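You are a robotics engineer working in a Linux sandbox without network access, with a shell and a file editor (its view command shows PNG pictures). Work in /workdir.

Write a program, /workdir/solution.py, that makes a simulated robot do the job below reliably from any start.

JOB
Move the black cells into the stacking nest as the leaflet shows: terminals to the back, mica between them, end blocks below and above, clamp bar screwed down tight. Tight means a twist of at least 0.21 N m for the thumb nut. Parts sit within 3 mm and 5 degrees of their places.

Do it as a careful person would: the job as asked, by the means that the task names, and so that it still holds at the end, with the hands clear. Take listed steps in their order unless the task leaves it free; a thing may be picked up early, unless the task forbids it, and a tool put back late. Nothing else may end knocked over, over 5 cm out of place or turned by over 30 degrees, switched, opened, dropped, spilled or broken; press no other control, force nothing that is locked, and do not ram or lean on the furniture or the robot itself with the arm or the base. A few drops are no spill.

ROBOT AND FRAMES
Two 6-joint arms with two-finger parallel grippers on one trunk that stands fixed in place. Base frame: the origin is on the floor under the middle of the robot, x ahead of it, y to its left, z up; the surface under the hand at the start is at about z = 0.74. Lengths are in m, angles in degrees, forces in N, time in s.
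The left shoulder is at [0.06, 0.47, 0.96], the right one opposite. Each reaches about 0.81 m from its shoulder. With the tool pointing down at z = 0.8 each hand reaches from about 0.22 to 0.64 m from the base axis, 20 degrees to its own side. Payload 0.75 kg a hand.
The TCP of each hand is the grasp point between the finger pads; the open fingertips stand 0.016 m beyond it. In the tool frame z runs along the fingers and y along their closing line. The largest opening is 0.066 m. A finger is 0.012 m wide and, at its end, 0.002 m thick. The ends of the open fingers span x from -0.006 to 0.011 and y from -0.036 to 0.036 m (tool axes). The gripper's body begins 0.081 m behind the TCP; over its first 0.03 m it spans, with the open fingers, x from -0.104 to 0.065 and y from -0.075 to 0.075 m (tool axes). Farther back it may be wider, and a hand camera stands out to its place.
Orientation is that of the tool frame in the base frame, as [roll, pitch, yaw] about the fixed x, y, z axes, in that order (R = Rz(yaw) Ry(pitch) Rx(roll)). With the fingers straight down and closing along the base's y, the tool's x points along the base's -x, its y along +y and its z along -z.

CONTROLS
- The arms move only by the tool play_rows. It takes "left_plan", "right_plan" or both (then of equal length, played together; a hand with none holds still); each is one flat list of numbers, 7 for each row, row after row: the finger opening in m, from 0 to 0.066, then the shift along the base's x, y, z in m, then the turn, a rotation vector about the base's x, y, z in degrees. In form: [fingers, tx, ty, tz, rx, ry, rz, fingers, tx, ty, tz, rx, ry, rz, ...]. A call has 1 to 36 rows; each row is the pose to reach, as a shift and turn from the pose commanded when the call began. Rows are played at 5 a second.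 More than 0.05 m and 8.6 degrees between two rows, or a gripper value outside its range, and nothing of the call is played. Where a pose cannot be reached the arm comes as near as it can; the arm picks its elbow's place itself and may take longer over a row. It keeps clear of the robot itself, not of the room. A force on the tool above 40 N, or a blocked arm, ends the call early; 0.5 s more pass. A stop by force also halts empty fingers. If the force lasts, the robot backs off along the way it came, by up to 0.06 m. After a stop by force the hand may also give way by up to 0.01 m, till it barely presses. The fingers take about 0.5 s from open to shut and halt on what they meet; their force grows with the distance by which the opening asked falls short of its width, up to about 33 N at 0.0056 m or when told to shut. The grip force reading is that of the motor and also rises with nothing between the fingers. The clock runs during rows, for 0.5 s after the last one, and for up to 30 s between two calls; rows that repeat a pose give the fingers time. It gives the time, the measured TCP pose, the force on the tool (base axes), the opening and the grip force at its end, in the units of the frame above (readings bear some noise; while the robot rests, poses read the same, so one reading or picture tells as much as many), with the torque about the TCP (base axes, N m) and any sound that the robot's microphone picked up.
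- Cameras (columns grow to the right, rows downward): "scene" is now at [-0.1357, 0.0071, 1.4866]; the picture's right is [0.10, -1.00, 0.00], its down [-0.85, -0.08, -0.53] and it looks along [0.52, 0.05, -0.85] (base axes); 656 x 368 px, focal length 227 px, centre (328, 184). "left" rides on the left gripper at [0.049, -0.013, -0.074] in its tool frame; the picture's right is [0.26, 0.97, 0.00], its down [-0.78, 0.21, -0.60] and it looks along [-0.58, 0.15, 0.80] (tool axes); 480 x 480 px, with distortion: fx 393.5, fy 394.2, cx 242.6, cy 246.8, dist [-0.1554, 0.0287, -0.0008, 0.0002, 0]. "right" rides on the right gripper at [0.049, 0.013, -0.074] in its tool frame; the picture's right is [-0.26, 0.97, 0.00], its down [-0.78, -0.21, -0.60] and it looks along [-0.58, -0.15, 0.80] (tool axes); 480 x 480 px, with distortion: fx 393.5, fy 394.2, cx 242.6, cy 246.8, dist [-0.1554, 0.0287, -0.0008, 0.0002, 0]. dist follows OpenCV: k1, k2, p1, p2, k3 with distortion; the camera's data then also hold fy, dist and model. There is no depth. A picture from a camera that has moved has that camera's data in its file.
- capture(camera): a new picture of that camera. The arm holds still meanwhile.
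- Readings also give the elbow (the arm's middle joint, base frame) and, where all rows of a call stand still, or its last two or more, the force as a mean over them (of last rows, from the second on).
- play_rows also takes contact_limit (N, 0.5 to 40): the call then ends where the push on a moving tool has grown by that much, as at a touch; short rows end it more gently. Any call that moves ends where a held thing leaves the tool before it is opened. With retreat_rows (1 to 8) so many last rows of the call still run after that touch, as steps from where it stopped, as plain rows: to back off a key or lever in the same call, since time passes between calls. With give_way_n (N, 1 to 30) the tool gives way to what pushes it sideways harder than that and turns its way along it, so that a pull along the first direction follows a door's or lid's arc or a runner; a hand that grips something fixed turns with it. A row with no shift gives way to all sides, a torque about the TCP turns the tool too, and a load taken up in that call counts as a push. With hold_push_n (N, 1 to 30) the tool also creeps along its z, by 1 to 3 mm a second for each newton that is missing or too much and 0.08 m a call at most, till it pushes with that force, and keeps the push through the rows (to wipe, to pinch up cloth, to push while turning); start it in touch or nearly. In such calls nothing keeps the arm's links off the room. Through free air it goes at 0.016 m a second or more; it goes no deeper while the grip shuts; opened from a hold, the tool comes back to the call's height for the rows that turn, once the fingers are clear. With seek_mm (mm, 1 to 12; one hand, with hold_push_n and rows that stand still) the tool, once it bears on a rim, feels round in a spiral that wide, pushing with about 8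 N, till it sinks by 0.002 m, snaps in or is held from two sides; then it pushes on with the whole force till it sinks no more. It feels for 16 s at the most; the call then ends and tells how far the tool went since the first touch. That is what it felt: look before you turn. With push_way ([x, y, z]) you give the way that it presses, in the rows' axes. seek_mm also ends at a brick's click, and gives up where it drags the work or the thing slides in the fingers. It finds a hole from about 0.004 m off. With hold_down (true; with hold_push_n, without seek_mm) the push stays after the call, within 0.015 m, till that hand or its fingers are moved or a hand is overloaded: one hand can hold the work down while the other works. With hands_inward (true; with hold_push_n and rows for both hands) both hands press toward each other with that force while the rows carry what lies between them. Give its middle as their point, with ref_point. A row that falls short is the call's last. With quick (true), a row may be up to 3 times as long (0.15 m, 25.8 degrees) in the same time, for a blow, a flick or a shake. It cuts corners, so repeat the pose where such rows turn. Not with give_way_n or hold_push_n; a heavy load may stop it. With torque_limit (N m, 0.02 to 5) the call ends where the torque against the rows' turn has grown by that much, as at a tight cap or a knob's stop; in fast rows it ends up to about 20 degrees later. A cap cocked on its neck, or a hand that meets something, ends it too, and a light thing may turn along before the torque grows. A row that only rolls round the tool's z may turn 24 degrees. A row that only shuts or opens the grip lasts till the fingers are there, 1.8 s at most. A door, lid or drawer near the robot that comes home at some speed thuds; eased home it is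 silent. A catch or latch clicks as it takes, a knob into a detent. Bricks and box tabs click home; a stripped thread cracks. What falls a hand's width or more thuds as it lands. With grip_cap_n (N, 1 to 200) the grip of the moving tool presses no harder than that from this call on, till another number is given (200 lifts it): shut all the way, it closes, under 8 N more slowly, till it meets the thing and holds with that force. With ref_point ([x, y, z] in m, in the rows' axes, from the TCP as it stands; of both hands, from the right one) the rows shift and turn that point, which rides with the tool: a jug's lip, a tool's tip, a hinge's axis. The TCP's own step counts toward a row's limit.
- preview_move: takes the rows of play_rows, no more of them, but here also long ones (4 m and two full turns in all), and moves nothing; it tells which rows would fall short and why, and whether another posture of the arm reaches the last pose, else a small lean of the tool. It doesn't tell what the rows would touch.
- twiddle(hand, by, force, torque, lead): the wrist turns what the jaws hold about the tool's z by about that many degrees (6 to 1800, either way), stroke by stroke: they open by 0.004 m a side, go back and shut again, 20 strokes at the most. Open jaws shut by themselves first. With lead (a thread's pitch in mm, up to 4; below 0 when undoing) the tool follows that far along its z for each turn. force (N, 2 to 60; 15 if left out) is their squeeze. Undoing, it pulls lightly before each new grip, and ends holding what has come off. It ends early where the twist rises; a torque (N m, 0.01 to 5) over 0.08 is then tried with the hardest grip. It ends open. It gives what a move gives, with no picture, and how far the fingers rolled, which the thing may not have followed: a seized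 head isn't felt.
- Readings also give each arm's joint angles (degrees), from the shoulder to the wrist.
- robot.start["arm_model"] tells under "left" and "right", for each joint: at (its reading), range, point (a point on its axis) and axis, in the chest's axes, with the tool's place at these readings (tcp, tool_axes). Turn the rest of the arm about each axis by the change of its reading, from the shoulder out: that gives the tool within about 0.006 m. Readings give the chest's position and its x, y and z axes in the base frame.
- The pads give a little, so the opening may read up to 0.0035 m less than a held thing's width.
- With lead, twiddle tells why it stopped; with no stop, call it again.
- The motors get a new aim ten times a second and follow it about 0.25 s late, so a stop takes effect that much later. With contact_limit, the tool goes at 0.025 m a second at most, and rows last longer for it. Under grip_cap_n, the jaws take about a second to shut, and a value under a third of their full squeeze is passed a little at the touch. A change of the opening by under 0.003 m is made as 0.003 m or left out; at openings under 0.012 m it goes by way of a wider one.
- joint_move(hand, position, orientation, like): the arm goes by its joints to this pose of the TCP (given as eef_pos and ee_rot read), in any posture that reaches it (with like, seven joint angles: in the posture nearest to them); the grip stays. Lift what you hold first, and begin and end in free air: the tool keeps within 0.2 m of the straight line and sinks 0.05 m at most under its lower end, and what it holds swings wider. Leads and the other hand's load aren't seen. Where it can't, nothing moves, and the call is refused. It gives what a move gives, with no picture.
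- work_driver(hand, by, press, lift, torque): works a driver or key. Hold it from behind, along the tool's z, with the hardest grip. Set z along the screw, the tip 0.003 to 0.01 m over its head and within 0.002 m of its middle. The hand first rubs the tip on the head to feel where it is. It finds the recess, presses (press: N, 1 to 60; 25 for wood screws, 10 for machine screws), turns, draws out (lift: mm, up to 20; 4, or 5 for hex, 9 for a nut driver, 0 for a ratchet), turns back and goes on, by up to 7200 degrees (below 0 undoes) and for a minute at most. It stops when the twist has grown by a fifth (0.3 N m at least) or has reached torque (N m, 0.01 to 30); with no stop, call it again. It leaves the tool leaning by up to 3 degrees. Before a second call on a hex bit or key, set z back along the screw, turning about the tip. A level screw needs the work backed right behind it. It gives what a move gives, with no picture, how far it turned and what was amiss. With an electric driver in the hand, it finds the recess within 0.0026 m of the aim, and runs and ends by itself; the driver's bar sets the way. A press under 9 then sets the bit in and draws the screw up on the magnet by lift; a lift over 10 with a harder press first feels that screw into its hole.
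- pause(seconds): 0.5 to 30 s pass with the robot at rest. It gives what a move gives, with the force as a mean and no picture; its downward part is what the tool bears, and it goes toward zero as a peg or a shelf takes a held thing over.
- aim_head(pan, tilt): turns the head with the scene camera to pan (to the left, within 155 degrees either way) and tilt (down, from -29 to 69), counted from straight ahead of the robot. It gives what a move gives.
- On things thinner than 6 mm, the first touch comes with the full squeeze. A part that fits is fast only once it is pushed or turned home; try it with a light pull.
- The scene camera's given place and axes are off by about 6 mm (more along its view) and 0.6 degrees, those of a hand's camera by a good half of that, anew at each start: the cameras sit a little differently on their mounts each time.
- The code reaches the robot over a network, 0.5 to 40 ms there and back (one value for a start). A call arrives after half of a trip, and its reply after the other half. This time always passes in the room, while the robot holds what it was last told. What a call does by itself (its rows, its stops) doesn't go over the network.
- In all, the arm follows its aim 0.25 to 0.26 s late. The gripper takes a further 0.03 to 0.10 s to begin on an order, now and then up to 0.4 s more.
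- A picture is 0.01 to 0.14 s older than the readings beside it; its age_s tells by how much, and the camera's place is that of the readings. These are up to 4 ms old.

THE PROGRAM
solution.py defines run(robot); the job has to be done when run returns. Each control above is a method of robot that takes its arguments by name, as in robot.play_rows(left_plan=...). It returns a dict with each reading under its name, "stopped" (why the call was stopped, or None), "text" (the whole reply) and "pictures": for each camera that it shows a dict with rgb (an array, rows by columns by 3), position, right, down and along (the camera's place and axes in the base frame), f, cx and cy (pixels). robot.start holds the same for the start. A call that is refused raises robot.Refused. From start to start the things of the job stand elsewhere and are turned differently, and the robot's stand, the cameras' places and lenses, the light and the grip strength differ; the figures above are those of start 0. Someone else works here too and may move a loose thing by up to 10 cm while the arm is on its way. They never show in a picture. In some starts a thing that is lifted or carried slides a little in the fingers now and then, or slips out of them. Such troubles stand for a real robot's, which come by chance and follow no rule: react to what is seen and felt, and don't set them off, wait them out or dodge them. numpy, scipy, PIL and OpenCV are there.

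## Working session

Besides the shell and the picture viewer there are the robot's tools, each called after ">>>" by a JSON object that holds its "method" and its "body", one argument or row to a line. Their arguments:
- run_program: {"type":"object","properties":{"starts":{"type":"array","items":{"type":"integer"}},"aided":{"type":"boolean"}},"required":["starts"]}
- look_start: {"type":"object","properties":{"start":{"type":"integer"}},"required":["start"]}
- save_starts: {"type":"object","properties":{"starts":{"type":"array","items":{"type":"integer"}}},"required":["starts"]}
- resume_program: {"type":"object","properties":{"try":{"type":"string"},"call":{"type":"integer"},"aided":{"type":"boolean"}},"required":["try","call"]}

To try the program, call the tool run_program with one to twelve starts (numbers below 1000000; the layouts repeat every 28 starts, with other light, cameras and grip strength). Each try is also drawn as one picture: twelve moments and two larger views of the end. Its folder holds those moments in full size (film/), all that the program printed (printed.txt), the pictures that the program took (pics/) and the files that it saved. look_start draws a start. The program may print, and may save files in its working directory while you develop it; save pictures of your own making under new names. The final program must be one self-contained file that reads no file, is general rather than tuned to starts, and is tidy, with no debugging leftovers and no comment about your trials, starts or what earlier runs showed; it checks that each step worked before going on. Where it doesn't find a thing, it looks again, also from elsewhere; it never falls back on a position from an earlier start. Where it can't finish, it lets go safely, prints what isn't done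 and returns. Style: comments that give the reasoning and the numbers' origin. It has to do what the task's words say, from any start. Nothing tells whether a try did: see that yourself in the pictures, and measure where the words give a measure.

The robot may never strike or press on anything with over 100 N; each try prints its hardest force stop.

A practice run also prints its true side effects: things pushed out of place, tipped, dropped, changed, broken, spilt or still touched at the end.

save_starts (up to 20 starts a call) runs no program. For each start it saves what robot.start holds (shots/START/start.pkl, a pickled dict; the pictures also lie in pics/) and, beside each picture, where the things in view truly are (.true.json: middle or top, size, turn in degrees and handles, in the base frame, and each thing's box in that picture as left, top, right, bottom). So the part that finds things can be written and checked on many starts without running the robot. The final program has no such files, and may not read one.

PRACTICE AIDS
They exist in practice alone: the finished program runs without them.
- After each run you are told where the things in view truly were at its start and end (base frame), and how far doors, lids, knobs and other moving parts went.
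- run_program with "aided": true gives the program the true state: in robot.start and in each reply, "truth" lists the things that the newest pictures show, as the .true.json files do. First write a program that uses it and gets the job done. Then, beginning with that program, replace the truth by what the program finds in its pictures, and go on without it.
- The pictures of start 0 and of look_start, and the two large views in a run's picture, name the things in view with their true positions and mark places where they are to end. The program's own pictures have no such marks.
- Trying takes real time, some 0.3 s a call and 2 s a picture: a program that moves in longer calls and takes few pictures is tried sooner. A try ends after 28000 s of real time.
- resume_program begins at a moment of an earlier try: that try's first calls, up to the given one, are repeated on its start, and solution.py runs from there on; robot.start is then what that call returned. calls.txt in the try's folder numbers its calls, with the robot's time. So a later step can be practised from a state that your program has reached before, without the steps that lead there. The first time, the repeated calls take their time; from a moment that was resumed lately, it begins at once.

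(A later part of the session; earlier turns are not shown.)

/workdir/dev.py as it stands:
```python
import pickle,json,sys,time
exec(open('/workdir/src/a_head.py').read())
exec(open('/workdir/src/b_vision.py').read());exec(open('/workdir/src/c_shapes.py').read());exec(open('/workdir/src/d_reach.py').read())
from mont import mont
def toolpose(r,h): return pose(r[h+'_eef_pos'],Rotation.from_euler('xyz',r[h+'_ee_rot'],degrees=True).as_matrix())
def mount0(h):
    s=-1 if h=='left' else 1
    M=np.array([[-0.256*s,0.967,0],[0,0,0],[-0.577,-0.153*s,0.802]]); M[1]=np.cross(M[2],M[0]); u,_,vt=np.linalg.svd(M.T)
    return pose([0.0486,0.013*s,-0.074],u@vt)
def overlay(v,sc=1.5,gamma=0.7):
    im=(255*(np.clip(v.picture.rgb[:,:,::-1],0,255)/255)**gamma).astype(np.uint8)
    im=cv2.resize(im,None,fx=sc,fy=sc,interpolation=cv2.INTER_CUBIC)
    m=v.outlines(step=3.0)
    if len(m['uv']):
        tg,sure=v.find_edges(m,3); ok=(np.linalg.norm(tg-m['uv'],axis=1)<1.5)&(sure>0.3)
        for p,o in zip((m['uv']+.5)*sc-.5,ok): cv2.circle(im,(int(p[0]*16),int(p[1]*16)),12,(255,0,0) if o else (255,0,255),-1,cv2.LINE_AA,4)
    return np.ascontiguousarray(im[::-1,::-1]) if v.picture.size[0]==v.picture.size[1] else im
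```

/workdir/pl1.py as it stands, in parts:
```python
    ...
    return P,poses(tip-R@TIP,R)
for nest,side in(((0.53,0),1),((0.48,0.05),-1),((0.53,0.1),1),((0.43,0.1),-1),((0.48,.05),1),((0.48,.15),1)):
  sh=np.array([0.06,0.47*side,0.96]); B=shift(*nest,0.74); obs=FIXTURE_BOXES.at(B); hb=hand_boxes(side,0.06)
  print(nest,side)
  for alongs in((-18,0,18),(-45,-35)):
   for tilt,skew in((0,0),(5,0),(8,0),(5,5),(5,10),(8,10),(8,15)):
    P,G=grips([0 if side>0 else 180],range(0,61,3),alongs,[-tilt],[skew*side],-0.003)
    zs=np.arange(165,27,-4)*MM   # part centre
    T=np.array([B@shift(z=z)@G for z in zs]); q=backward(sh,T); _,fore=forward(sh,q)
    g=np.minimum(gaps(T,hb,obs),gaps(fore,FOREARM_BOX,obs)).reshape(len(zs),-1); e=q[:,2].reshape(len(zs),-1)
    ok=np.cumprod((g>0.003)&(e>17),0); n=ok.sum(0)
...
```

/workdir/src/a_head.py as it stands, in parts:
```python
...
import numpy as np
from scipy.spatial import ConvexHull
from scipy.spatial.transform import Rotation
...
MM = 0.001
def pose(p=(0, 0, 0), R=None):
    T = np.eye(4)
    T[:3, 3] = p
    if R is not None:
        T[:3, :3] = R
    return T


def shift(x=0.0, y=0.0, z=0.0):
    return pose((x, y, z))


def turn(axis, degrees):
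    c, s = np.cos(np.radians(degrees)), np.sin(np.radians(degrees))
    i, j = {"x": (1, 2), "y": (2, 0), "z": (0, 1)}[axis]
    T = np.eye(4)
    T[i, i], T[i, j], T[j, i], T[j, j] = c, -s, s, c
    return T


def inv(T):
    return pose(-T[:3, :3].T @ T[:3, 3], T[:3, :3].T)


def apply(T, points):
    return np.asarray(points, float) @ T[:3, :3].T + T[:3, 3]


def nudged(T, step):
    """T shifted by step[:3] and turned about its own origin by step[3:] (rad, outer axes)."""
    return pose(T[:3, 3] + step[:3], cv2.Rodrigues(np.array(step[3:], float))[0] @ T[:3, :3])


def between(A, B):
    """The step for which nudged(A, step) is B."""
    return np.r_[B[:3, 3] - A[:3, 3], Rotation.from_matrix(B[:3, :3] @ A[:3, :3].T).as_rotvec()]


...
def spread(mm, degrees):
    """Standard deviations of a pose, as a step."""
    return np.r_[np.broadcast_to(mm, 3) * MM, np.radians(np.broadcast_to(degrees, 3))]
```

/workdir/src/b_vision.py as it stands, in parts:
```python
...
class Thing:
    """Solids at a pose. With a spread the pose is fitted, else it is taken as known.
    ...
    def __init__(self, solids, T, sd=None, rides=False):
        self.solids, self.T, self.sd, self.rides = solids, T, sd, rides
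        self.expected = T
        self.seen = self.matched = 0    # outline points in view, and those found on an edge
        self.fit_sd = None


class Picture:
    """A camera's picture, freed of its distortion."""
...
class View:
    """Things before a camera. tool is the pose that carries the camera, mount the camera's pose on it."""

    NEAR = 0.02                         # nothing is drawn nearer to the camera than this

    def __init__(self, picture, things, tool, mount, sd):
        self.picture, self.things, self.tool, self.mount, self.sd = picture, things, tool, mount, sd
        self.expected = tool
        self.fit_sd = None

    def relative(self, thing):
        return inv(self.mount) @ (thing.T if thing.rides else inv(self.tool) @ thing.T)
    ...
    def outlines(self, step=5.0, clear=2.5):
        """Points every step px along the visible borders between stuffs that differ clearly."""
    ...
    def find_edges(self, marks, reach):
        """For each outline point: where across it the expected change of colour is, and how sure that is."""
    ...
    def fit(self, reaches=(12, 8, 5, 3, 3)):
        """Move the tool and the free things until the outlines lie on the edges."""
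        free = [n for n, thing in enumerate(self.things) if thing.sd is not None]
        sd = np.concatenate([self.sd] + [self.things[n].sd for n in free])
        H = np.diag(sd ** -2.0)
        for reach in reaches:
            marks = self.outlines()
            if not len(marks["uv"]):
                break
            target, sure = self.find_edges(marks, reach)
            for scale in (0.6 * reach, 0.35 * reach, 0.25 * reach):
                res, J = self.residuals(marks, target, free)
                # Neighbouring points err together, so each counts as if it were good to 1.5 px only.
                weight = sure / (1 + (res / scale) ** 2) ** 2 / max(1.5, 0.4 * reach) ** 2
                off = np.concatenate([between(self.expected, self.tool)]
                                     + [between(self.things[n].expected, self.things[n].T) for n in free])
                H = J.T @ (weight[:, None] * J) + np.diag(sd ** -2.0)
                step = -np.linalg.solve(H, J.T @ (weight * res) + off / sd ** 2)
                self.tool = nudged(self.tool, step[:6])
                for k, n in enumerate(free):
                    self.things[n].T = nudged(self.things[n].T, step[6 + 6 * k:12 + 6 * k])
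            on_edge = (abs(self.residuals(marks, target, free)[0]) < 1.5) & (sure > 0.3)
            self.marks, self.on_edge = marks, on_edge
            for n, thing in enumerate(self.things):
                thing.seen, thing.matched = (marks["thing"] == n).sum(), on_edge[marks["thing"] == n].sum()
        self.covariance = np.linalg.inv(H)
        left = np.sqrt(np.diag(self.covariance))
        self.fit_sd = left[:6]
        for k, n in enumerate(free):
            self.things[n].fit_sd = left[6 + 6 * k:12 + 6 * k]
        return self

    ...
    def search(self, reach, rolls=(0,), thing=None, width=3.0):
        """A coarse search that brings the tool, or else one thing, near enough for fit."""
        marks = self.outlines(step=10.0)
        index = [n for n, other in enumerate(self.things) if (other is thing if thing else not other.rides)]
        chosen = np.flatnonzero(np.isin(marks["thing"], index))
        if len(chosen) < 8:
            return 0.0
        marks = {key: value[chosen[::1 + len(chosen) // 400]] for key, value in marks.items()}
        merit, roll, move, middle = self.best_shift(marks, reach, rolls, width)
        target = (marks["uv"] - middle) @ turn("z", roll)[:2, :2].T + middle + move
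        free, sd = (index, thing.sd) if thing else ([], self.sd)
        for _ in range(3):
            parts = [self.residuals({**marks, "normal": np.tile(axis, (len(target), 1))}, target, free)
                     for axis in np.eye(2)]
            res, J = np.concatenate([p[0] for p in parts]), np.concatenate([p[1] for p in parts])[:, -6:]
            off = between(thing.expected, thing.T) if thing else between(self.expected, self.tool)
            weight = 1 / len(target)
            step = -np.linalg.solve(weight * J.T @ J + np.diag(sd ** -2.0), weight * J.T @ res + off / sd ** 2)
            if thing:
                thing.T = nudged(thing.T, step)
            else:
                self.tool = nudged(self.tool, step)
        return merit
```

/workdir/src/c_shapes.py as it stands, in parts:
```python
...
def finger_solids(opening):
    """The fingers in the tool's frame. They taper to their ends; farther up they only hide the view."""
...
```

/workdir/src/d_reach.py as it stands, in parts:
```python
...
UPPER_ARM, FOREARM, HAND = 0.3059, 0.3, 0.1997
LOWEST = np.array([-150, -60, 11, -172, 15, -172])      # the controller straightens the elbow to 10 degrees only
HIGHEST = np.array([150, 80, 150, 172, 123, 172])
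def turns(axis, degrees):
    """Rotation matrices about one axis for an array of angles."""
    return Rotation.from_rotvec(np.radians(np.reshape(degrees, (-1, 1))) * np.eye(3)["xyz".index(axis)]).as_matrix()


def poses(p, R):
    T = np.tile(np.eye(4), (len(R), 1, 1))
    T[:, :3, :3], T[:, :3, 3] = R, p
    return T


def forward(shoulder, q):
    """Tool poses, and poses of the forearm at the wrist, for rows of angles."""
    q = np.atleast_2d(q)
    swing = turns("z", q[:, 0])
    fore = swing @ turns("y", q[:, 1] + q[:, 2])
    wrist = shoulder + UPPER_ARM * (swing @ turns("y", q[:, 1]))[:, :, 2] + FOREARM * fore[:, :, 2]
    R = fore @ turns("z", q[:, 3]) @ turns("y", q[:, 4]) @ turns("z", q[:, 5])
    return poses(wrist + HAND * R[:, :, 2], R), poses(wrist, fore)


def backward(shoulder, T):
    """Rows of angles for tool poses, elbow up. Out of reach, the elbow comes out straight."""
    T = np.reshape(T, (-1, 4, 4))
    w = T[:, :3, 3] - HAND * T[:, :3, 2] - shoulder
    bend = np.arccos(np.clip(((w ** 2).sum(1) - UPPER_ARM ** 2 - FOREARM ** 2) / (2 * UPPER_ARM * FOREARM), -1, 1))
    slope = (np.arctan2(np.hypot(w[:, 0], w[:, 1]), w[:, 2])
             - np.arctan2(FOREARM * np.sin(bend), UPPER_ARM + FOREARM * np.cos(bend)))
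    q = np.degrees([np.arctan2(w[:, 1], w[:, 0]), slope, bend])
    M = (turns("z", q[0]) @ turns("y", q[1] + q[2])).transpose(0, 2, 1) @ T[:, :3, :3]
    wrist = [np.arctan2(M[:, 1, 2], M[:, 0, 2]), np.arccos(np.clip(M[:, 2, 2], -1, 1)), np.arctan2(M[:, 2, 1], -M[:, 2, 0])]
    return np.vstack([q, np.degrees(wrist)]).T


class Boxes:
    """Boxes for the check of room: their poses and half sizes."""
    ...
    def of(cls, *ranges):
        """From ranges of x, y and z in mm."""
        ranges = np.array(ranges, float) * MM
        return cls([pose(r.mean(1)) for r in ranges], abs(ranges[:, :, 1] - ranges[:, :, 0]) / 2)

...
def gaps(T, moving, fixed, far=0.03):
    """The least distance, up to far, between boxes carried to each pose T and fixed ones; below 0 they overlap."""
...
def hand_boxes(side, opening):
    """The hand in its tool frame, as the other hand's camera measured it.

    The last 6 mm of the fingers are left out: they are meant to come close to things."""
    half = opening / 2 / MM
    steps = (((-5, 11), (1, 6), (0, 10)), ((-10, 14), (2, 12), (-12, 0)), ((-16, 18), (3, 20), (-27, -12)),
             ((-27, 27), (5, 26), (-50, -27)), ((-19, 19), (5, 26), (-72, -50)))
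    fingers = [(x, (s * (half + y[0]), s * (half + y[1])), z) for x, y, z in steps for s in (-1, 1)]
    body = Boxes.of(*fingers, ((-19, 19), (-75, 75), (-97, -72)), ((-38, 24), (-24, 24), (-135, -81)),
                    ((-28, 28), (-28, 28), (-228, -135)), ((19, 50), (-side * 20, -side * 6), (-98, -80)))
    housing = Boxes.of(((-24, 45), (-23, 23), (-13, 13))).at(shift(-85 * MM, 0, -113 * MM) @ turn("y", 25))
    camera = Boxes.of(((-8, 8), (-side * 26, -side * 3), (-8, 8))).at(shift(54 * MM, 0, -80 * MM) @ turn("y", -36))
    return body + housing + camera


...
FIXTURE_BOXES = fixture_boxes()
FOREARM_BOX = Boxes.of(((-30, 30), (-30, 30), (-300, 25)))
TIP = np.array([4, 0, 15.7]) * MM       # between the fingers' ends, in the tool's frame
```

View /workdir/tmp/a.png

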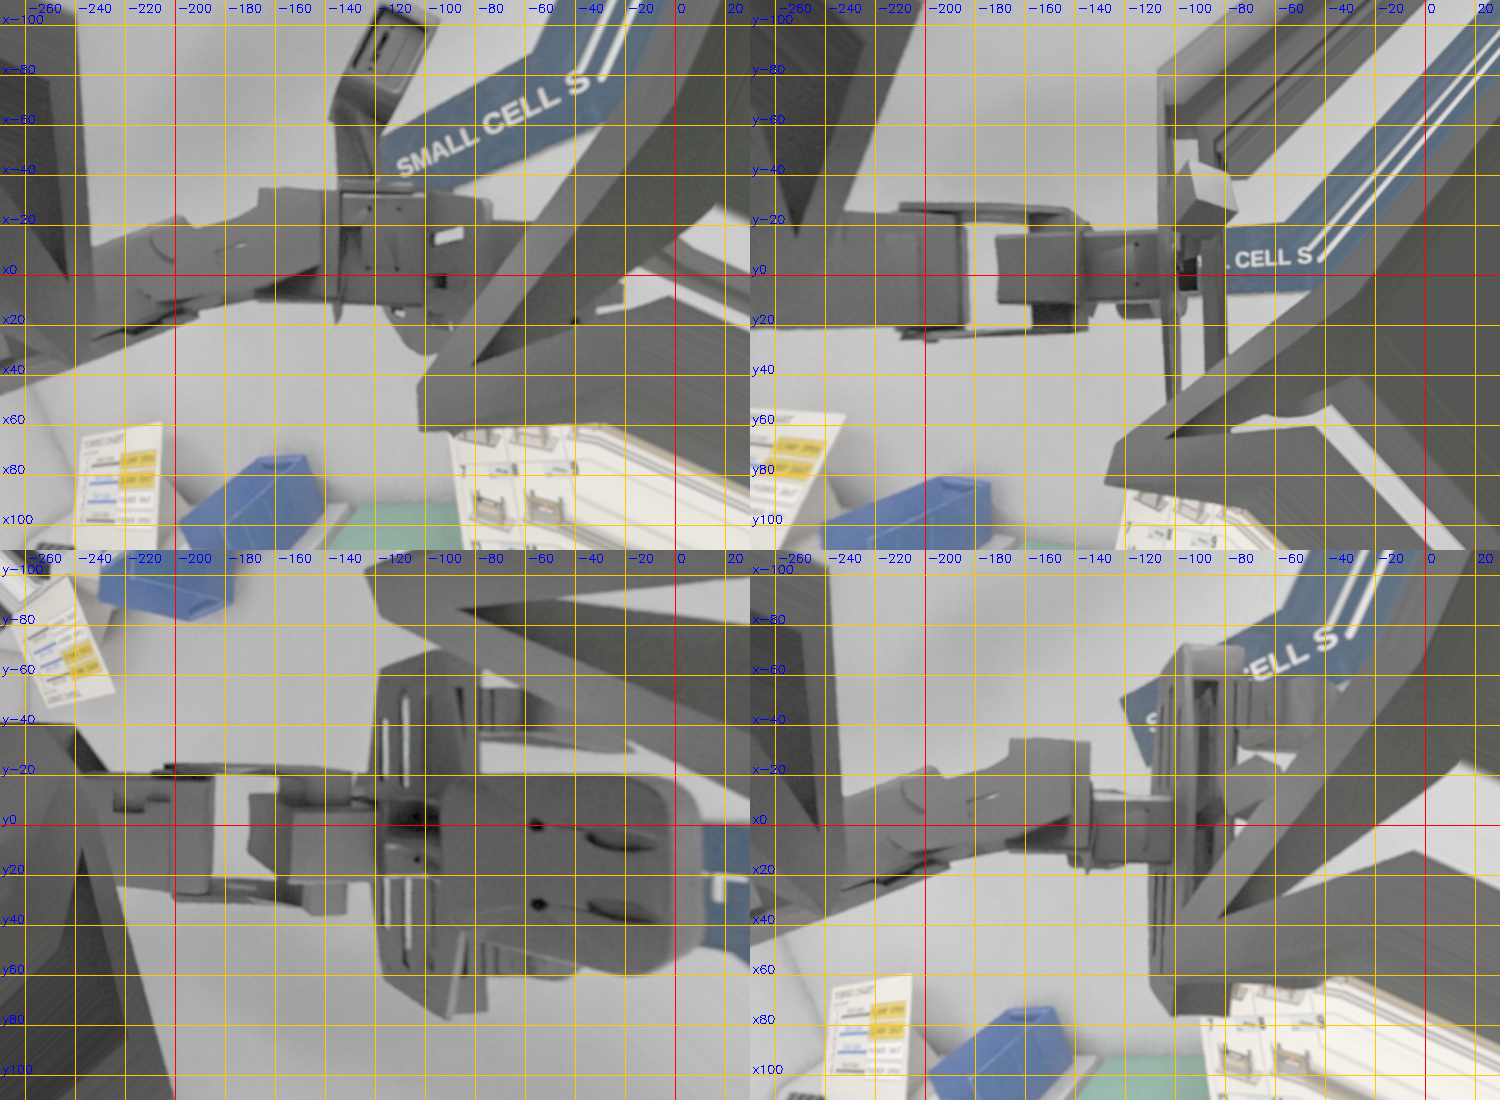

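```bash
cd /workdir; python3 - <<'E'
s=open('src/d_reach.py').read()
s=s.replace('''    """Tool poses, and poses of the forearm at the wrist, for rows of angles."""''','''    """For rows of angles: poses of the tool, of the link before its roll, and of the forearm at the wrist."""''')
s=s.replace('''    R = fore @ turns("z", q[:, 3]) @ turns("y", q[:, 4]) @ turns("z", q[:, 5])
    return poses(wrist + HAND * R[:, :, 2], R), poses(wrist, fore)''','''    fore = fore @ turns("z", q[:, 3])
    link = fore @ turns("y", q[:, 4])
    tcp = wrist + HAND * link[:, :, 2]
    return poses(tcp, link @ turns("z", q[:, 5])), poses(tcp, link), poses(wrist, fore)''')
s=s.replace('''((-38, 24), (-24, 24), (-135, -81)),
                    ((-28, 28), (-28, 28), (-228, -135)), ((19, 50), (-side * 20, -side * 6), (-98, -80)))''','''((-37, 14), (-15, 15), (-135, -72)),
                    ((19, 50), (-side * 20, -side * 6), (-90, -78)))''')
s=s.replace('''FOREARM_BOX = Boxes.of(((-30, 30), (-30, 30), (-300, 25)))''','''LINK_BOXES = Boxes.of(((-34, 13), (-15, 15), (-168, -132)), ((-34, 2), (-25, 25), (-168, -132)),
                      ((-20, 13), (-25, 25), (-215, -168)))
FOREARM_BOXES = Boxes.of(((-19, 19), (-24, 24), (-300, 15)))''')
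open('src/d_reach.py','w').write(s)
s=open('pl1.py').read()
s=s.replace('_,fore=forward','_,link,fore=forward').replace('np.minimum(gaps(T,hb,obs),gaps(fore,FOREARM_BOX,obs))','np.min([gaps(T,hb,obs),gaps(link,LINK_BOXES,obs),gaps(fore,FOREARM_BOXES,obs)],0)')
s=s.replace('((-18,0,18),(-45,-35))','((-18,0,18),(-30,),(-40,),(-50,))').replace('range(0,61,3)','range(0,51,2)').replace('((0,0),(5,0),(8,0),(5,5),(5,10),(8,10),(8,15))','((0,0),(5,0),(8,0),(5,8))').replace(',((0.53,0.1),1),((0.43,0.1),-1),((0.48,.05),1),((0.48,.15),1)',',((0.53,0.1),1),((0.48,.1),1),((0.48,.15),1)')
open('pl1.py','w').write(s)
E
time python3 pl1.py
```

```text
(0.53, 0) 1
    (-18, 0, 18) 0 0 lowest 129 [ 0. 30. 18.  0.  0.] 3.8 17.2
    (-18, 0, 18) 5 0 lowest 105 [ 0. 30.  0. -5.  0.] 3.3 19.7
    (-18, 0, 18) 8 0 lowest 105 [ 0. 30.  0. -8.  0.] 3.9 26.9
    (-18, 0, 18) 5 8 lowest 109 [ 0. 26.  0. -5.  8.] 6.1 17.2
    (-30,) 0 0 lowest 133 [  0.  44. -30.   0.   0.] 3.8 20.4
    (-30,) 5 0 lowest 125 [  0.  38. -30.  -5.   0.] 3.4 18.9
    (-30,) 8 0 lowest 125 [  0.  36. -30.  -8.   0.] 5.3 21.9
    (-30,) 5 8 lowest 117 [  0.  34. -30.  -5.   8.] 4.6 20.1
    (-40,) 0 0 lowest 137 [  0.  46. -40.   0.   0.] 5.4 18.3
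    (-40,) 5 0 lowest 133 [  0.  42. -40.  -5.   0.] 6.4 21.2
    (-40,) 8 0 lowest 125 [  0.  38. -40.  -8.   0.] 4.6 19.7
    (-40,) 5 8 lowest 117 [  0.  36. -40.  -5.   8.] 4.1 18.7
    (-50,) 0 0 lowest 145 [  0.  50. -50.   0.   0.] 6.7 20.3
    (-50,) 5 0 lowest 133 [  0.  44. -50.  -5.   0.] 4.5 18.8
    (-50,) 8 0 lowest 129 [  0.  42. -50.  -8.   0.] 3.1 21.5
    (-50,) 5 8 lowest 45 [  0.  40. -50.  -5.   8.] 3.1 22.6
(0.48, 0.05) -1
    (-18, 0, 18) 0 0 lowest 129 [180.  30.  18.   0.   0.] 3.8 23.7
    (-18, 0, 18) 5 0 lowest 105 [180.  30.   0.  -5.   0.] 3.3 23.0
    (-18, 0, 18) 8 0 lowest 105 [180.  30.   0.  -8.   0.] 3.9 28.8
    (-18, 0, 18) 5 8 lowest 109 [180.  26.   0.  -5.  -8.] 6.1 18.0
    (-30,) 0 0 lowest 129 [180.  42. -30.   0.   0.] 3.2 21.3
    (-30,) 5 0 lowest 125 [180.  38. -30.  -5.   0.] 3.4 22.0
    (-30,) 8 0 lowest 121 [180.  34. -30.  -8.   0.] 5.0 18.2
    (-30,) 5 8 lowest 117 [180.  34. -30.  -5.  -8.] 4.6 20.2
    (-40,) 0 0 lowest 133 [180.  44. -40.   0.   0.] 5.1 19.0
    (-40,) 5 0 lowest 129 [180.  40. -40.  -5.   0.] 6.2 19.6
    (-40,) 8 0 lowest 125 [180.  38. -40.  -8.   0.] 4.6 21.0
    (-40,) 5 8 lowest 117 [180.  36. -40.  -5.  -8.] 4.1 18.4
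    (-50,) 0 0 lowest 141 [180.  48. -50.   0.   0.] 6.7 21.3
    (-50,) 5 0 lowest 133 [180.  44. -50.  -5.   0.] 4.5 21.8
    (-50,) 8 0 lowest 41 [180.  40. -50.  -8.   0.] 3.9 18.2
    (-50,) 5 8 lowest 49 [180.  40. -50.  -5.  -8.] 5.1 22.4
(0.53, 0.1) 1
    (-18, 0, 18) 0 0 lowest 81 [ 0.  6. 18.  0.  0.] 4.0 19.5
    (-18, 0, 18) 5 0 lowest 53 [  0.  10. -18.  -5.   0.] 3.0 22.4
    (-18, 0, 18) 8 0 lowest 53 [  0.  10. -18.  -8.   0.] 3.5 29.7
    (-18, 0, 18) 5 8 lowest 53 [  0.  12. -18.  -5.   8.] 4.3 28.5
    (-30,) 0 0 lowest 45 [  0.  18. -30.   0.   0.] 5.1 19.5
    (-30,) 5 0 lowest 45 [  0.  18. -30.  -5.   0.] 5.1 31.7
    (-30,) 8 0 lowest 45 [  0.  18. -30.  -8.   0.] 5.1 37.2
    (-30,) 5 8 lowest 29 [  0.  22. -30.  -5.   8.] 3.0 41.0
    (-40,) 0 0 lowest 29 [  0.  26. -40.   0.   0.] 5.2 30.6
    (-40,) 5 0 lowest 33 [  0.  26. -40.  -5.   0.] 5.2 39.2
    (-40,) 8 0 lowest 33 [  0.  26. -40.  -8.   0.] 5.0 43.7
    (-40,) 5 8 lowest 33 [  0.  28. -40.  -5.   8.] 6.4 46.1
    (-50,) 0 0 lowest 29 [  0.  30. -50.   0.   0.] 5.2 32.9
    (-50,) 5 0 lowest 33 [  0.  32. -50.  -5.   0.] 6.0 43.1
    (-50,) 8 0 lowest 33 [  0.  30. -50.  -8.   0.] 4.4 45.1
    (-50,) 5 8 lowest 33 [  0.  36. -50.  -5.   8.] 4.4 52.5
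(0.48, 0.1) 1
    (-18, 0, 18) 0 0 lowest 57 [  0.   8. -18.   0.   0.] 5.1 36.2
    (-18, 0, 18) 5 0 lowest 53 [  0.  10. -18.  -5.   0.] 3.0 46.2
    (-18, 0, 18) 8 0 lowest 53 [  0.  10. -18.  -8.   0.] 3.5 50.1
    (-18, 0, 18) 5 8 lowest 53 [  0.  12. -18.  -5.   8.] 4.3 49.5
    (-30,) 0 0 lowest 45 [  0.  18. -30.   0.   0.] 5.1 45.6
    (-30,) 5 0 lowest 45 [  0.  18. -30.  -5.   0.] 5.1 51.8
    (-30,) 8 0 lowest 45 [  0.  18. -30.  -8.   0.] 5.1 55.2
    (-30,) 5 8 lowest 29 [  0.  22. -30.  -5.   8.] 3.0 58.2
    (-40,) 0 0 lowest 29 [  0.  26. -40.   0.   0.] 5.2 51.8
    (-40,) 5 0 lowest 33 [  0.  26. -40.  -5.   0.] 5.2 57.2
    (-40,) 8 0 lowest 33 [  0.  26. -40.  -8.   0.] 5.0 60.3
    (-40,) 5 8 lowest 33 [  0.  28. -40.  -5.   8.] 6.4 62.1
    (-50,) 0 0 lowest 29 [  0.  30. -50.   0.   0.] 5.2 53.3
    (-50,) 5 0 lowest 33 [  0.  32. -50.  -5.   0.] 6.0 60.2
    (-50,) 8 0 lowest 33 [  0.  30. -50.  -8.   0.] 4.4 61.4
    (-50,) 5 8 lowest 33 [  0.  34. -50.  -5.   8.] 4.1 65.6
(0.48, 0.15) 1
    (-18, 0, 18) 0 0 lowest 57 [  0.   8. -18.   0.   0.] 5.1 51.4
    (-18, 0, 18) 5 0 lowest 53 [  0.  10. -18.  -5.   0.] 3.0 59.2
    (-18, 0, 18) 8 0 lowest 53 [  0.  10. -18.  -8.   0.] 3.5 62.4
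    (-18, 0, 18) 5 8 lowest 53 [  0.  12. -18.  -5.   8.] 4.3 61.8
    (-30,) 0 0 lowest 45 [  0.  18. -30.   0.   0.] 5.1 58.0
    (-30,) 5 0 lowest 45 [  0.  18. -30.  -5.   0.] 5.1 63.4
    (-30,) 8 0 lowest 45 [  0.  18. -30.  -8.   0.] 5.1 66.4
    (-30,) 5 8 lowest 29 [  0.  22. -30.  -5.   8.] 3.0 68.7
    (-40,) 0 0 lowest 29 [  0.  26. -40.   0.   0.] 5.2 62.7
    (-40,) 5 0 lowest 33 [  0.  26. -40.  -5.   0.] 5.2 67.6
    (-40,) 8 0 lowest 33 [  0.  26. -40.  -8.   0.] 5.0 70.4
    (-40,) 5 8 lowest 33 [  0.  28. -40.  -5.   8.] 6.4 72.0
    (-50,) 0 0 lowest 29 [  0.  30. -50.   0.   0.] 5.2 64.0
    (-50,) 5 0 lowest 33 [  0.  32. -50.  -5.   0.] 6.0 70.0
    (-50,) 8 0 lowest 33 [  0.  30. -50.  -8.   0.] 4.4 71.4
    (-50,) 5 8 lowest 33 [  0.  34. -50.  -5.   8.] 4.1 75.0
real	0m5.688s
user	0m5.305s
sys	0m0.549s
```

```bash
cd /workdir; python3 - <<'E'
s=open('src/b_vision.py').read()
s=s.replace('''    """Things before a camera. tool is the pose that carries the camera, mount the camera's pose on it."""''','''    """Things before a camera.

    tool is the pose that carries the camera, doubt its covariance, mount the camera's pose on it."""''')
s=s.replace('''    def __init__(self, picture, things, tool, mount, sd):
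        self.picture, self.things, self.tool, self.mount, self.sd = picture, things, tool, mount, sd
        self.expected = tool
        self.fit_sd = None
''','''    def __init__(self, picture, things, tool, mount, doubt):
        self.picture, self.things, self.tool, self.mount, self.doubt = picture, things, tool, mount, doubt
        self.expected = tool
''')
s=s.replace('''        sd = np.concatenate([self.sd] + [self.things[n].sd for n in free])
        H = np.diag(sd ** -2.0)
''','''        H = prior = block_diag(np.linalg.inv(self.doubt), *(np.diag(self.things[n].sd ** -2.0) for n in free))
''')
s=s.replace('''                H = J.T @ (weight[:, None] * J) + np.diag(sd ** -2.0)
                step = -np.linalg.solve(H, J.T @ (weight * res) + off / sd ** 2)''','''                H = J.T @ (weight[:, None] * J) + prior
                step = -np.linalg.solve(H, J.T @ (weight * res) + prior @ off)''')
s=s.replace('''        self.covariance = np.linalg.inv(H)
        left = np.sqrt(np.diag(self.covariance))
        self.fit_sd = left[:6]
        for k, n in enumerate(free):
            self.things[n].fit_sd = left[6 + 6 * k:12 + 6 * k]
''','''        covariance = np.linalg.inv(H)
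        self.doubt_left = covariance[:6, :6]
        for k, n in enumerate(free):
            self.things[n].sd_left = np.sqrt(np.diag(covariance))[6 + 6 * k:12 + 6 * k]
''')
s=s.replace("        self.fit_sd = None\n","        self.sd_left = sd\n")
s=s.replace('''        free, sd = (index, thing.sd) if thing else ([], self.sd)''','''        free, prior = (index, np.diag(thing.sd ** -2.0)) if thing else ([], np.linalg.inv(self.doubt))''')
s=s.replace('''            step = -np.linalg.solve(weight * J.T @ J + np.diag(sd ** -2.0), weight * J.T @ res + off / sd ** 2)''','''            step = -np.linalg.solve(weight * J.T @ J + prior, weight * J.T @ res + prior @ off)''')
open('src/b_vision.py','w').write(s)
s=open('src/a_head.py').read()
s=s.replace('from scipy.spatial import ConvexHull','from scipy.linalg import block_diag\nfrom scipy.spatial import ConvexHull')
s+='''

def raised(T, height):
    return shift(z=height) @ T
'''
open('src/a_head.py','w').write(s)
s=open('src/d_reach.py').read()
s=s.replace('''def backward(shoulder, T):
    """Rows of angles for tool poses, elbow up. Out of reach, the elbow comes out straight."""''','''def backward(shoulder, T, straightest=0.0):
    """Rows of angles for tool poses, elbow up. Where the elbow would be straighter than asked, the tool falls short."""''')
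s=s.replace('''    slope = (np.arctan2''','''    bend = np.maximum(bend, np.radians(straightest))
    slope = (np.arctan2''')
open('src/d_reach.py','w').write(s)
E
cat > src/e_arm.py <<'E'


# ---------------------------------------------------------------------------
# An arm: where it truly is, and how to bring it somewhere in spite of friction.
# ---------------------------------------------------------------------------
class Trouble(Exception):
    """A step didn't work out."""


class Arm:
    # The true angles (degrees) and the shoulder's place (m) differ from the readings by a part
    # that lasts through a start and one that changes with posture and load: their spreads.
    LASTING = np.r_[1.0, 1.5, 2.0, 3.0, 3.0, 4.0, np.full(3, 8 * MM)]
    CHANGING = np.r_[0.15, 0.3, 0.4, 0.7, 0.7, 0.7, np.full(3, 1 * MM)]
    STILL = np.array([0.04, 0.12, 0.2, 0.15, 0.2, 0.15])    # a joint this near to its goal is left alone

    def __init__(self, robot, name):
        self.robot, self.name = robot, name
        self.side = 1 if name == "left" else -1
        self.shoulder = np.array([0.06, 0.47 * self.side, 0.96])
        self.error = np.zeros(18)
        self.doubt = np.diag(np.r_[self.LASTING, self.CHANGING] ** 2)
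        # Friction and weight keep each joint off its aim: by lag[0] when it has
        # turned backward, by lag[1] when forward. Each free move corrects these.
        self.lag = np.array([[0.15, 2.0, 0.8, 0.2, 0.3, 0.3], [-0.15, 0.7, -0.1, -0.3, -0.2, -0.3]])
        self.note(robot.start)
        self.aim, self.aim_known = self.q.copy(), False
        self.q_looked = self.q
        self.asked = self.opening
        self.told_mount = inv(self.read) @ Picture(robot.start["pictures"][name]).T
        self.mount = self.told_mount
        self.held, self.parked = None, False

    def note(self, reply):
        self.reply = reply
        self.read = pose(reply[self.name + "_eef_pos"],
                         Rotation.from_euler("xyz", reply[self.name + "_ee_rot"], degrees=True).as_matrix())
        self.q = backward(self.shoulder, self.read)[0]
        self.opening = reply[self.name + "_opening"]

    def links(self, q, error=None):
        error = self.error[:9] + self.error[9:] if error is None else error
        return forward(self.shoulder + error[6:], q + error[:6])

    @property
    def tool(self):
        """The tool's true pose, as well as it is known."""
        return self.links(self.q)[0][0]

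    def angles(self, T, straightest=0.0):
        """The readings at which the tool truly is at these poses."""
        error = self.error[:9] + self.error[9:]
        return backward(self.shoulder + error[6:], T, straightest) - error[:6]

    def expect(self):
        """The covariance of the tool's true pose before a new picture, and its slopes by the errors."""
        kept = 0.985 * np.exp(-np.linalg.norm(self.q - self.q_looked) / 100)
        keep = np.r_[np.ones(9), np.full(9, kept)]
        self.error, self.q_looked = self.error * keep, self.q
        self.doubt = self.doubt * np.outer(keep, keep) + np.diag(np.r_[np.zeros(9), (1 - kept ** 2) * self.CHANGING ** 2])
        error, here = self.error[:9] + self.error[9:], self.tool
        slopes = np.array([between(here, self.links(self.q, error + 1e-3 * d)[0][0]) / 1e-3 for d in np.eye(9)]).T
        slopes = np.c_[slopes, slopes]
        return slopes @ self.doubt @ slopes.T, slopes

    def learn(self, view, slopes):
        """Correct the errors by the tool's pose as a picture gave it (a Kalman step)."""
        gain = self.doubt @ slopes.T @ np.linalg.inv(view.doubt)
        for _ in range(2):
            self.error = self.error + gain @ between(self.tool, view.tool)
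        self.doubt = self.doubt - gain @ (view.doubt - view.doubt_left) @ gain.T

    def play(self, aims, openings, **options):
        """Play rows of aimed angles. Returns why the robot stopped, or None."""
        for first in range(0, len(aims), 36):
            start = forward(self.shoulder, self.aim)[0][0]
            rows = [np.r_[opening, between(start, T) / spread(1000, 1)] for T, opening
                    in zip(forward(self.shoulder, aims[first:first + 36])[0], openings[first:first + 36])]
            self.note(self.robot.play_rows(**{self.name + "_plan": np.ravel(rows).tolist()}, **options))
            self.aim, self.asked, self.parked = aims[first:first + 36][-1], openings[first:first + 36][-1], False
            if self.reply["stopped"]:
                return self.reply["stopped"]
        return None

    def follow(self, path, opening=None, pace=1.0, free=True, **options):
        """Go through these rows of angles, easing in and out. free: nothing is expected to hold the tool back."""
        path = np.vstack([self.q, np.clip(path, LOWEST, HIGHEST)])
        tools = forward(self.shoulder, path)[0]
        steps = np.array([between(a, b) for a, b in zip(tools, tools[1:])])
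        # 25 mm and 6 degrees a row leave room, under the robot's limits, for the jumps that overcome friction.
        cost = np.maximum(np.linalg.norm(steps[:, :3], axis=1) / (25 * MM), np.degrees(np.linalg.norm(steps[:, 3:], axis=1)) / 6)
        done = np.r_[0, np.cumsum(cost / pace + 1e-6)]
        count = int(np.ceil(done[-1] + min(2, done[-1])))
        speed = np.minimum(np.minimum(np.arange(count) + 1, count - np.arange(count)), 3)
        goals = np.array([np.interp(np.cumsum(speed) / speed.sum() * done[-1], done, joint) for joint in path.T]).T
        aims, aim, at, way = [], self.aim, self.q, np.full(6, -1)
        for goal in goals:
            moves = (abs(goal - at) > self.STILL) | ((way >= 0) & ((goal > at) == way))
            way = np.where(moves, goal > at, way)
            aim, at = np.where(moves, goal - self.lag[way, np.arange(6)], aim), np.where(moves, goal, at)
            aims.append(aim)
        aims = np.maximum(aims + aims[-1:], LOWEST - 1)
        stopped = self.play(aims, [self.asked if opening is None else opening] * len(aims), **options)
        moved = np.flatnonzero(way >= 0)
        if stopped:
            self.aim, self.aim_known = self.q - np.where(way >= 0, self.lag[way, np.arange(6)], self.lag.mean(0)), False
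        elif free:
            self.lag[way[moved], moved] += 0.7 * np.clip((self.q - self.aim)[moved] - self.lag[way[moved], moved], -1, 1)
        LOG.append(dict(arm=self.name, goal=goals[-1], aim=self.aim, q=self.q, way=way, start=path[0], free=free, stopped=stopped, t=self.reply['t'], held=self.held and self.held.kind, force=self.reply[self.name+'_contact_force']))  # DEV
        return stopped

    def line(self, goal, start=None, straightest=0.0):
        """Rows of angles along the straight way to a true pose."""
        start = self.tool if start is None else start
        step = between(start, goal)
        count = int(np.abs(step / spread(8, 3)).max()) + 1
        return self.angles([nudged(start, step * (i + 1) / count) for i in range(count)], straightest)

    def move(self, goal, **options):
        return self.follow(self.line(goal), **options)

    def settle(self, goal, within, tries=4, **options):
        """Move until the tool is within these bounds of a true pose. Returns whether it is."""
        for _ in range(tries):
            if (abs(between(self.tool, goal)) < within).all():
                return True
            if self.move(goal, **options):
                return False
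        return (abs(between(self.tool, goal)) < within).all()

    def fingers(self, opening, rows=2, **options):
        return self.play(np.array([self.aim] * rows), [opening] * rows, **options)

    def fix_aim(self):
        """After a stop the robot doesn't tell its aim; a move by joints to the spot sets it anew."""
        if not self.aim_known:
            T = forward(self.shoulder, self.aim)[0][0]
            self.note(self.robot.joint_move(hand=self.name, position=T[:3, 3].tolist(), like=self.reply[self.name + "_joint angles"],
                                            orientation=Rotation.from_matrix(T[:3, :3]).as_euler("xyz", degrees=True).tolist()))
            self.aim_known = True
E
cat > src/f_bench.py <<'E'


# ---------------------------------------------------------------------------
# The bench with what is known to lie on it.
# ---------------------------------------------------------------------------
class Part:
    def __init__(self, kind, T, sd):
        self.kind, self.size = kind, SIZE[kind]
        self.T, self.sd = T, sd         # in the base frame; while it is held, in the tool's
        self.placed = False

    @property
    def boxes(self):
        return Boxes(np.eye(4), self.size / 2)


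class Bench:
    def __init__(self, robot):
        self.robot = robot
        self.arms = [Arm(robot, "left"), Arm(robot, "right")]
        self.T, self.parts = None, []

    def lying(self):
        return [part for part in self.parts if all(part is not arm.held for arm in self.arms)]

    def obstacles(self, *without):
        return sum((part.boxes.at(part.T) for part in self.lying() if part not in without), FIXTURE_BOXES.at(self.T))

    def room(self, arm, q, obstacles, opening, far=0.03):
        """The least distance of the arm from the obstacles, for rows of angles."""
        boxes = (hand_boxes(arm.side, opening), LINK_BOXES, FOREARM_BOXES)
        return np.min([gaps(T, moving, obstacles, far) for T, moving in zip(arm.links(q), boxes)], 0)

    def look(self, arm, focus=None, calibrate=False):
        """Take a picture with the arm's camera and correct the poses of the tool and of the parts in view.

        The part in focus is searched for more widely. Returns the view."""
        picture = Picture(self.robot.capture(camera=arm.name)["pictures"][arm.name])
        arm.read = picture.T @ inv(arm.told_mount)
        arm.q = backward(arm.shoulder, arm.read)[0]
        doubt, slopes = arm.expect()
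        fingers = Thing(finger_solids(arm.opening), np.eye(4), spread(3, 0.2) if calibrate else None, True)
        things = {part: Thing(SOLIDS[part.kind], part.T, part.sd, part is arm.held)
                  for part in self.lying() + [arm.held] * (arm.held is not None)}
        view = View(picture, [Thing(BENCH + FIXTURE, self.T), fingers, *things.values()], arm.tool, arm.mount, doubt)
        if np.degrees(np.sqrt(doubt.diagonal()[3:].max())) > 1.5:
            view.search(70, (-8, -4, 0, 4, 8), width=5)
        view.search(21, (-2, 0, 2))
        if calibrate:
            view.search(33, thing=fingers)
        if focus:
            view.search(36, (-6, -3, 0, 3, 6), things[focus])
        view.fit((14, 9, 6, 4, 3))
        arm.learn(view, slopes)
        if calibrate:
            arm.mount = inv(fingers.T) @ arm.mount
        for part, thing in things.items():
            if part is focus or part is arm.held or (thing.seen > 20 and thing.matched > 0.6 * thing.seen):
                part.T, part.sd = thing.T, np.maximum(thing.sd_left, spread(1, 0.7))
        view.of = things
        debug_view(self, arm, view, focus)  # DEV
        return view

    def travel(self, arm, goal, opening=None):
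        """Go to a true pose: straight up as far as needed, across by the joints, straight down."""
        obstacles, start = self.obstacles(), arm.tool
        wide = max(arm.opening, opening or 0)

        def room(q):
            held = gaps(arm.links(q)[0], arm.held.boxes.at(arm.held.T), obstacles) if arm.held else 1.0
            return np.minimum(self.room(arm, q, obstacles, wide), held)

        ends = room(np.vstack([arm.q, arm.angles(goal)]))
        for height in min(start[2, 3], goal[2, 3]) + np.arange(0, 0.36, 0.02):
            a, b = (raised(T, max(0, height - T[2, 3])) for T in (start, goal))
            up = arm.line(a, start, 14)
            down = np.vstack([arm.line(b, goal, 14)[::-1], arm.angles(goal)])
            count = int(abs(down[0] - up[-1]).max() / 1.5) + 2
            across = np.linspace(up[-1], down[0], count)
            # Near its ends the way may be as tight as the ends are; farther off it needs 20 mm.
            tcp = arm.links(across)[0][:, :3, 3]
            need = np.minimum(20 * MM, np.minimum(ends[0] + 0.5 * np.linalg.norm(tcp - start[:3, 3], axis=1),
                                                  ends[1] + 0.5 * np.linalg.norm(tcp - goal[:3, 3], axis=1)))
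            if ((room(across) >= need - MM).all() and room(up).min() >= min(ends[0], 4 * MM) - 2 * MM
                    and room(down).min() >= min(ends[1], 4 * MM) - 2 * MM):
                stopped = arm.follow(np.vstack([up, across, down]), opening)
                if stopped:
                    raise Trouble(f"the {arm.name} arm was stopped on its way: {stopped}")
                return
        raise Trouble(f"no free way for the {arm.name} arm")

    def park(self, arm):
        """Fold the arm at its own side, out of the other's way and of the head camera's view."""
        if not arm.parked:
            self.travel(arm, arm.links(np.array([5 * arm.side, -5, 105, 0, 80, 0]))[0][0])
            arm.fix_aim()
            arm.parked = True
E
cat > debug.py <<'E'


# ---- development aids (not part of the final program) ----
import pickle, time, os
np.set_printoptions(linewidth=200, suppress=True, precision=1)
LOG, SHOTS = [], []
KIND = {'black cell': 'cell', 'mica strip': 'mica', 'end block': 'block', 'clamp bar': 'bar', 'thumb nut': 'nut'}
def truthpose(t):
    T = pose(t['centre']) @ turn('z', t['yaw'] + 90)
    if t['name'] == 'black cell': T = T @ shift(x=-0.002)
    if t['name'] == 'mica strip': T[2, 3] += 0.0005
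    return T
def overlay(v, sc=1.0, gamma=0.7):
    im = (255 * (np.clip(v.picture.rgb[:, :, ::-1], 0, 255) / 255) ** gamma).astype(np.uint8)
    im = cv2.resize(im, None, fx=sc, fy=sc, interpolation=cv2.INTER_CUBIC)
    m = v.outlines(step=5.0)
    if len(m['uv']):
        tg, sure = v.find_edges(m, 3); ok = (np.linalg.norm(tg - m['uv'], axis=1) < 1.5) & (sure > 0.3)
        for p, o in zip((m['uv'] + .5) * sc - .5, ok): cv2.circle(im, (int(p[0] * 16), int(p[1] * 16)), 14, (255, 0, 0) if o else (255, 0, 255), -1, cv2.LINE_AA, 4)
    return np.ascontiguousarray(im[::-1, ::-1]) if v.picture.size[0] == v.picture.size[1] else im
def u(step): return step / spread(1, 1)
def debug_view(bench, arm, view, focus):
    n = len(SHOTS); SHOTS.append(dict(arm=arm.name, q=arm.q, tool=view.tool, expected=view.expected, left=view.doubt_left, held=arm.held and arm.held.kind, read=arm.read))
    f = view.of.get(focus or arm.held); fx = view.things[0]
    print(f"  look{n} t={arm.reply['t']} {arm.name} fix {fx.matched}/{fx.seen} d={u(between(view.expected, view.tool))}", *([f"| {f.matched}/{f.seen} d={u(between(f.expected, f.T))}"] if f else []))
    im = overlay(view); cv2.putText(im, str(n), (5, 25), 0, 0.8, (0, 0, 255), 2)
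    cv2.imwrite(f'v{n:03d}.jpg', im, [cv2.IMWRITE_JPEG_QUALITY, 88])
def dump():
    pickle.dump((LOG, SHOTS), open('log.pkl', 'wb'))
E
cat > ex5.py <<'E'


DOWN=np.array([[0,1,0],[1,0,0],[0,0,-1.]])
def grip(flip,lean,along,depth,tilt=0,skew=0):
    R=(turn('z',skew)@turn('y',tilt)@turn('z',flip)@turn('x',-lean))[:3,:3]@DOWN
    return pose(np.array([0,along*MM*np.cos(np.radians(flip)),depth*MM])-R@TIP,R)
def setup(robot):
    B=Bench(robot); TT=robot.start['truth']; TT=TT['things'] if isinstance(TT,dict) else TT
    c=np.array([t['centre'] for t in TT if t['name']=='black cell']).mean(0)
    B.T=shift(round(c[0]+0.007,2),round(c[1]-0.2935,2),0.74)
    B.parts=[Part(KIND[t['name']],truthpose(t),spread([2,2,1],[1,1,2])) for t in TT]
    return B
def nearest(B,kind,x,y): return min((p for p in B.parts if p.kind==kind),key=lambda p:np.hypot(*(apply(inv(B.T),p.T[:3,3])[:2]-np.array([x,y])*MM)))
def rel(B,T): return u(between(np.eye(4),inv(B.T)@T))
def take(B,arm,part,G,shut=0.0,**kw):
    wide=min(0.066,part.size[0]+0.014)
    B.travel(arm,raised(part.T@G,0.03),wide); B.look(arm,part)
    arm.settle(raised(part.T@G,0.022),spread([1.5,1.5,5],1)); B.look(arm,part)
    ok=arm.settle(part.T@G,spread([2.5,2.5,2],1.5),3); print('at grip',ok,u(between(part.T@G,arm.tool)))
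    arm.fingers(shut,3,**kw); print('opening',arm.opening,arm.reply[arm.name+'_grip_force'])
    part.T=inv(arm.tool)@part.T; arm.held=part; part.sd=spread([3,3,3],[3,5,3]); T0=part.T
    print(arm.move(raised(arm.tool,0.04),pace=0.5)); B.look(arm,part); print('in hand',u(between(G,inv(part.T))),arm.opening)
def insert(B,arm,z,goal=np.eye(4)):
    part=arm.held; h=part.size[2]/2
    at=lambda z: B.T@shift(z=z)@goal@inv(part.T)
    B.travel(arm,at(GUIDE_TOP+h+0.015))
    for i in range(4):
        part.sd=spread(1.5,[1,3,1]); B.look(arm,part); e=rel(B,arm.tool@part.T); print('over nest',e)
        if i and np.abs(e[[0,1,5]]*[1,1,1.3]).max()<1: break
        arm.settle(at(GUIDE_TOP+h+0.006),spread([.7,.7,3],[.7,.7,.4]))
    for zz in np.linspace(GUIDE_TOP+h-0.02,z,3):
        print(arm.move(at(zz),pace=0.4,free=False),arm.reply[arm.name+'_contact_force'])
        part.sd=spread(1.5,[1,3,1]); B.look(arm,part); print('in nest',round(zz*1000),rel(B,arm.tool@part.T),'room',B.room(arm,arm.q,B.obstacles(),0.052)*1000,'bend',arm.q[2])
def letgo(B,arm,T):
    part=arm.held; arm.fingers(min(0.066,part.size[0]+0.01),3); print(arm.reply['text'].split('\n')[-1]); arm.held=None; part.T=T; part.sd=spread(1,1)
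    B.look(arm,part); print('rests',rel(B,part.T))
    arm.move(raised(arm.tool,max(0.03,B.T[2,3]+0.19-arm.tool[2,3])),free=False)
def run(robot):
  try:
    B=setup(robot); L,R=B.arms
    B.park(R); B.park(L)
    for arm in(L,):
        B.travel(arm,B.T@shift(-0.05,0.06*arm.side,0.22)@grip(0 if arm.side>0 else 180,0,0,0)); B.look(arm,calibrate=True); B.look(arm,calibrate=True); print(u(between(arm.told_mount,arm.mount)))
    blk=nearest(B,'block',-145,-200)
    take(B,L,blk,grip(0,30,-45,-4))
    insert(B,L,0.031); letgo(B,L,B.T@shift(z=0.028))
    take(B,L,nearest(B,'cell',-97,207),grip(0,26,-42,-4))
    insert(B,L,0.044); letgo(B,L,B.T@shift(z=0.041))
    take(B,L,nearest(B,'mica',-55,-200),grip(0,30,-18,-5),grip_cap_n=200)
    insert(B,L,0.09); letgo(B,L,B.T@shift(z=0.0495))
    B.park(L)
  finally: dump()
E
cat > build.sh <<'E'
#!/bin/bash
cd /workdir; cat src/[a-z]_*.py debug.py "$@" > solution.py; python3 -m py_compile solution.py
E
chmod +x build.sh; ./build.sh ex5.py
```

```text
(no output)
```

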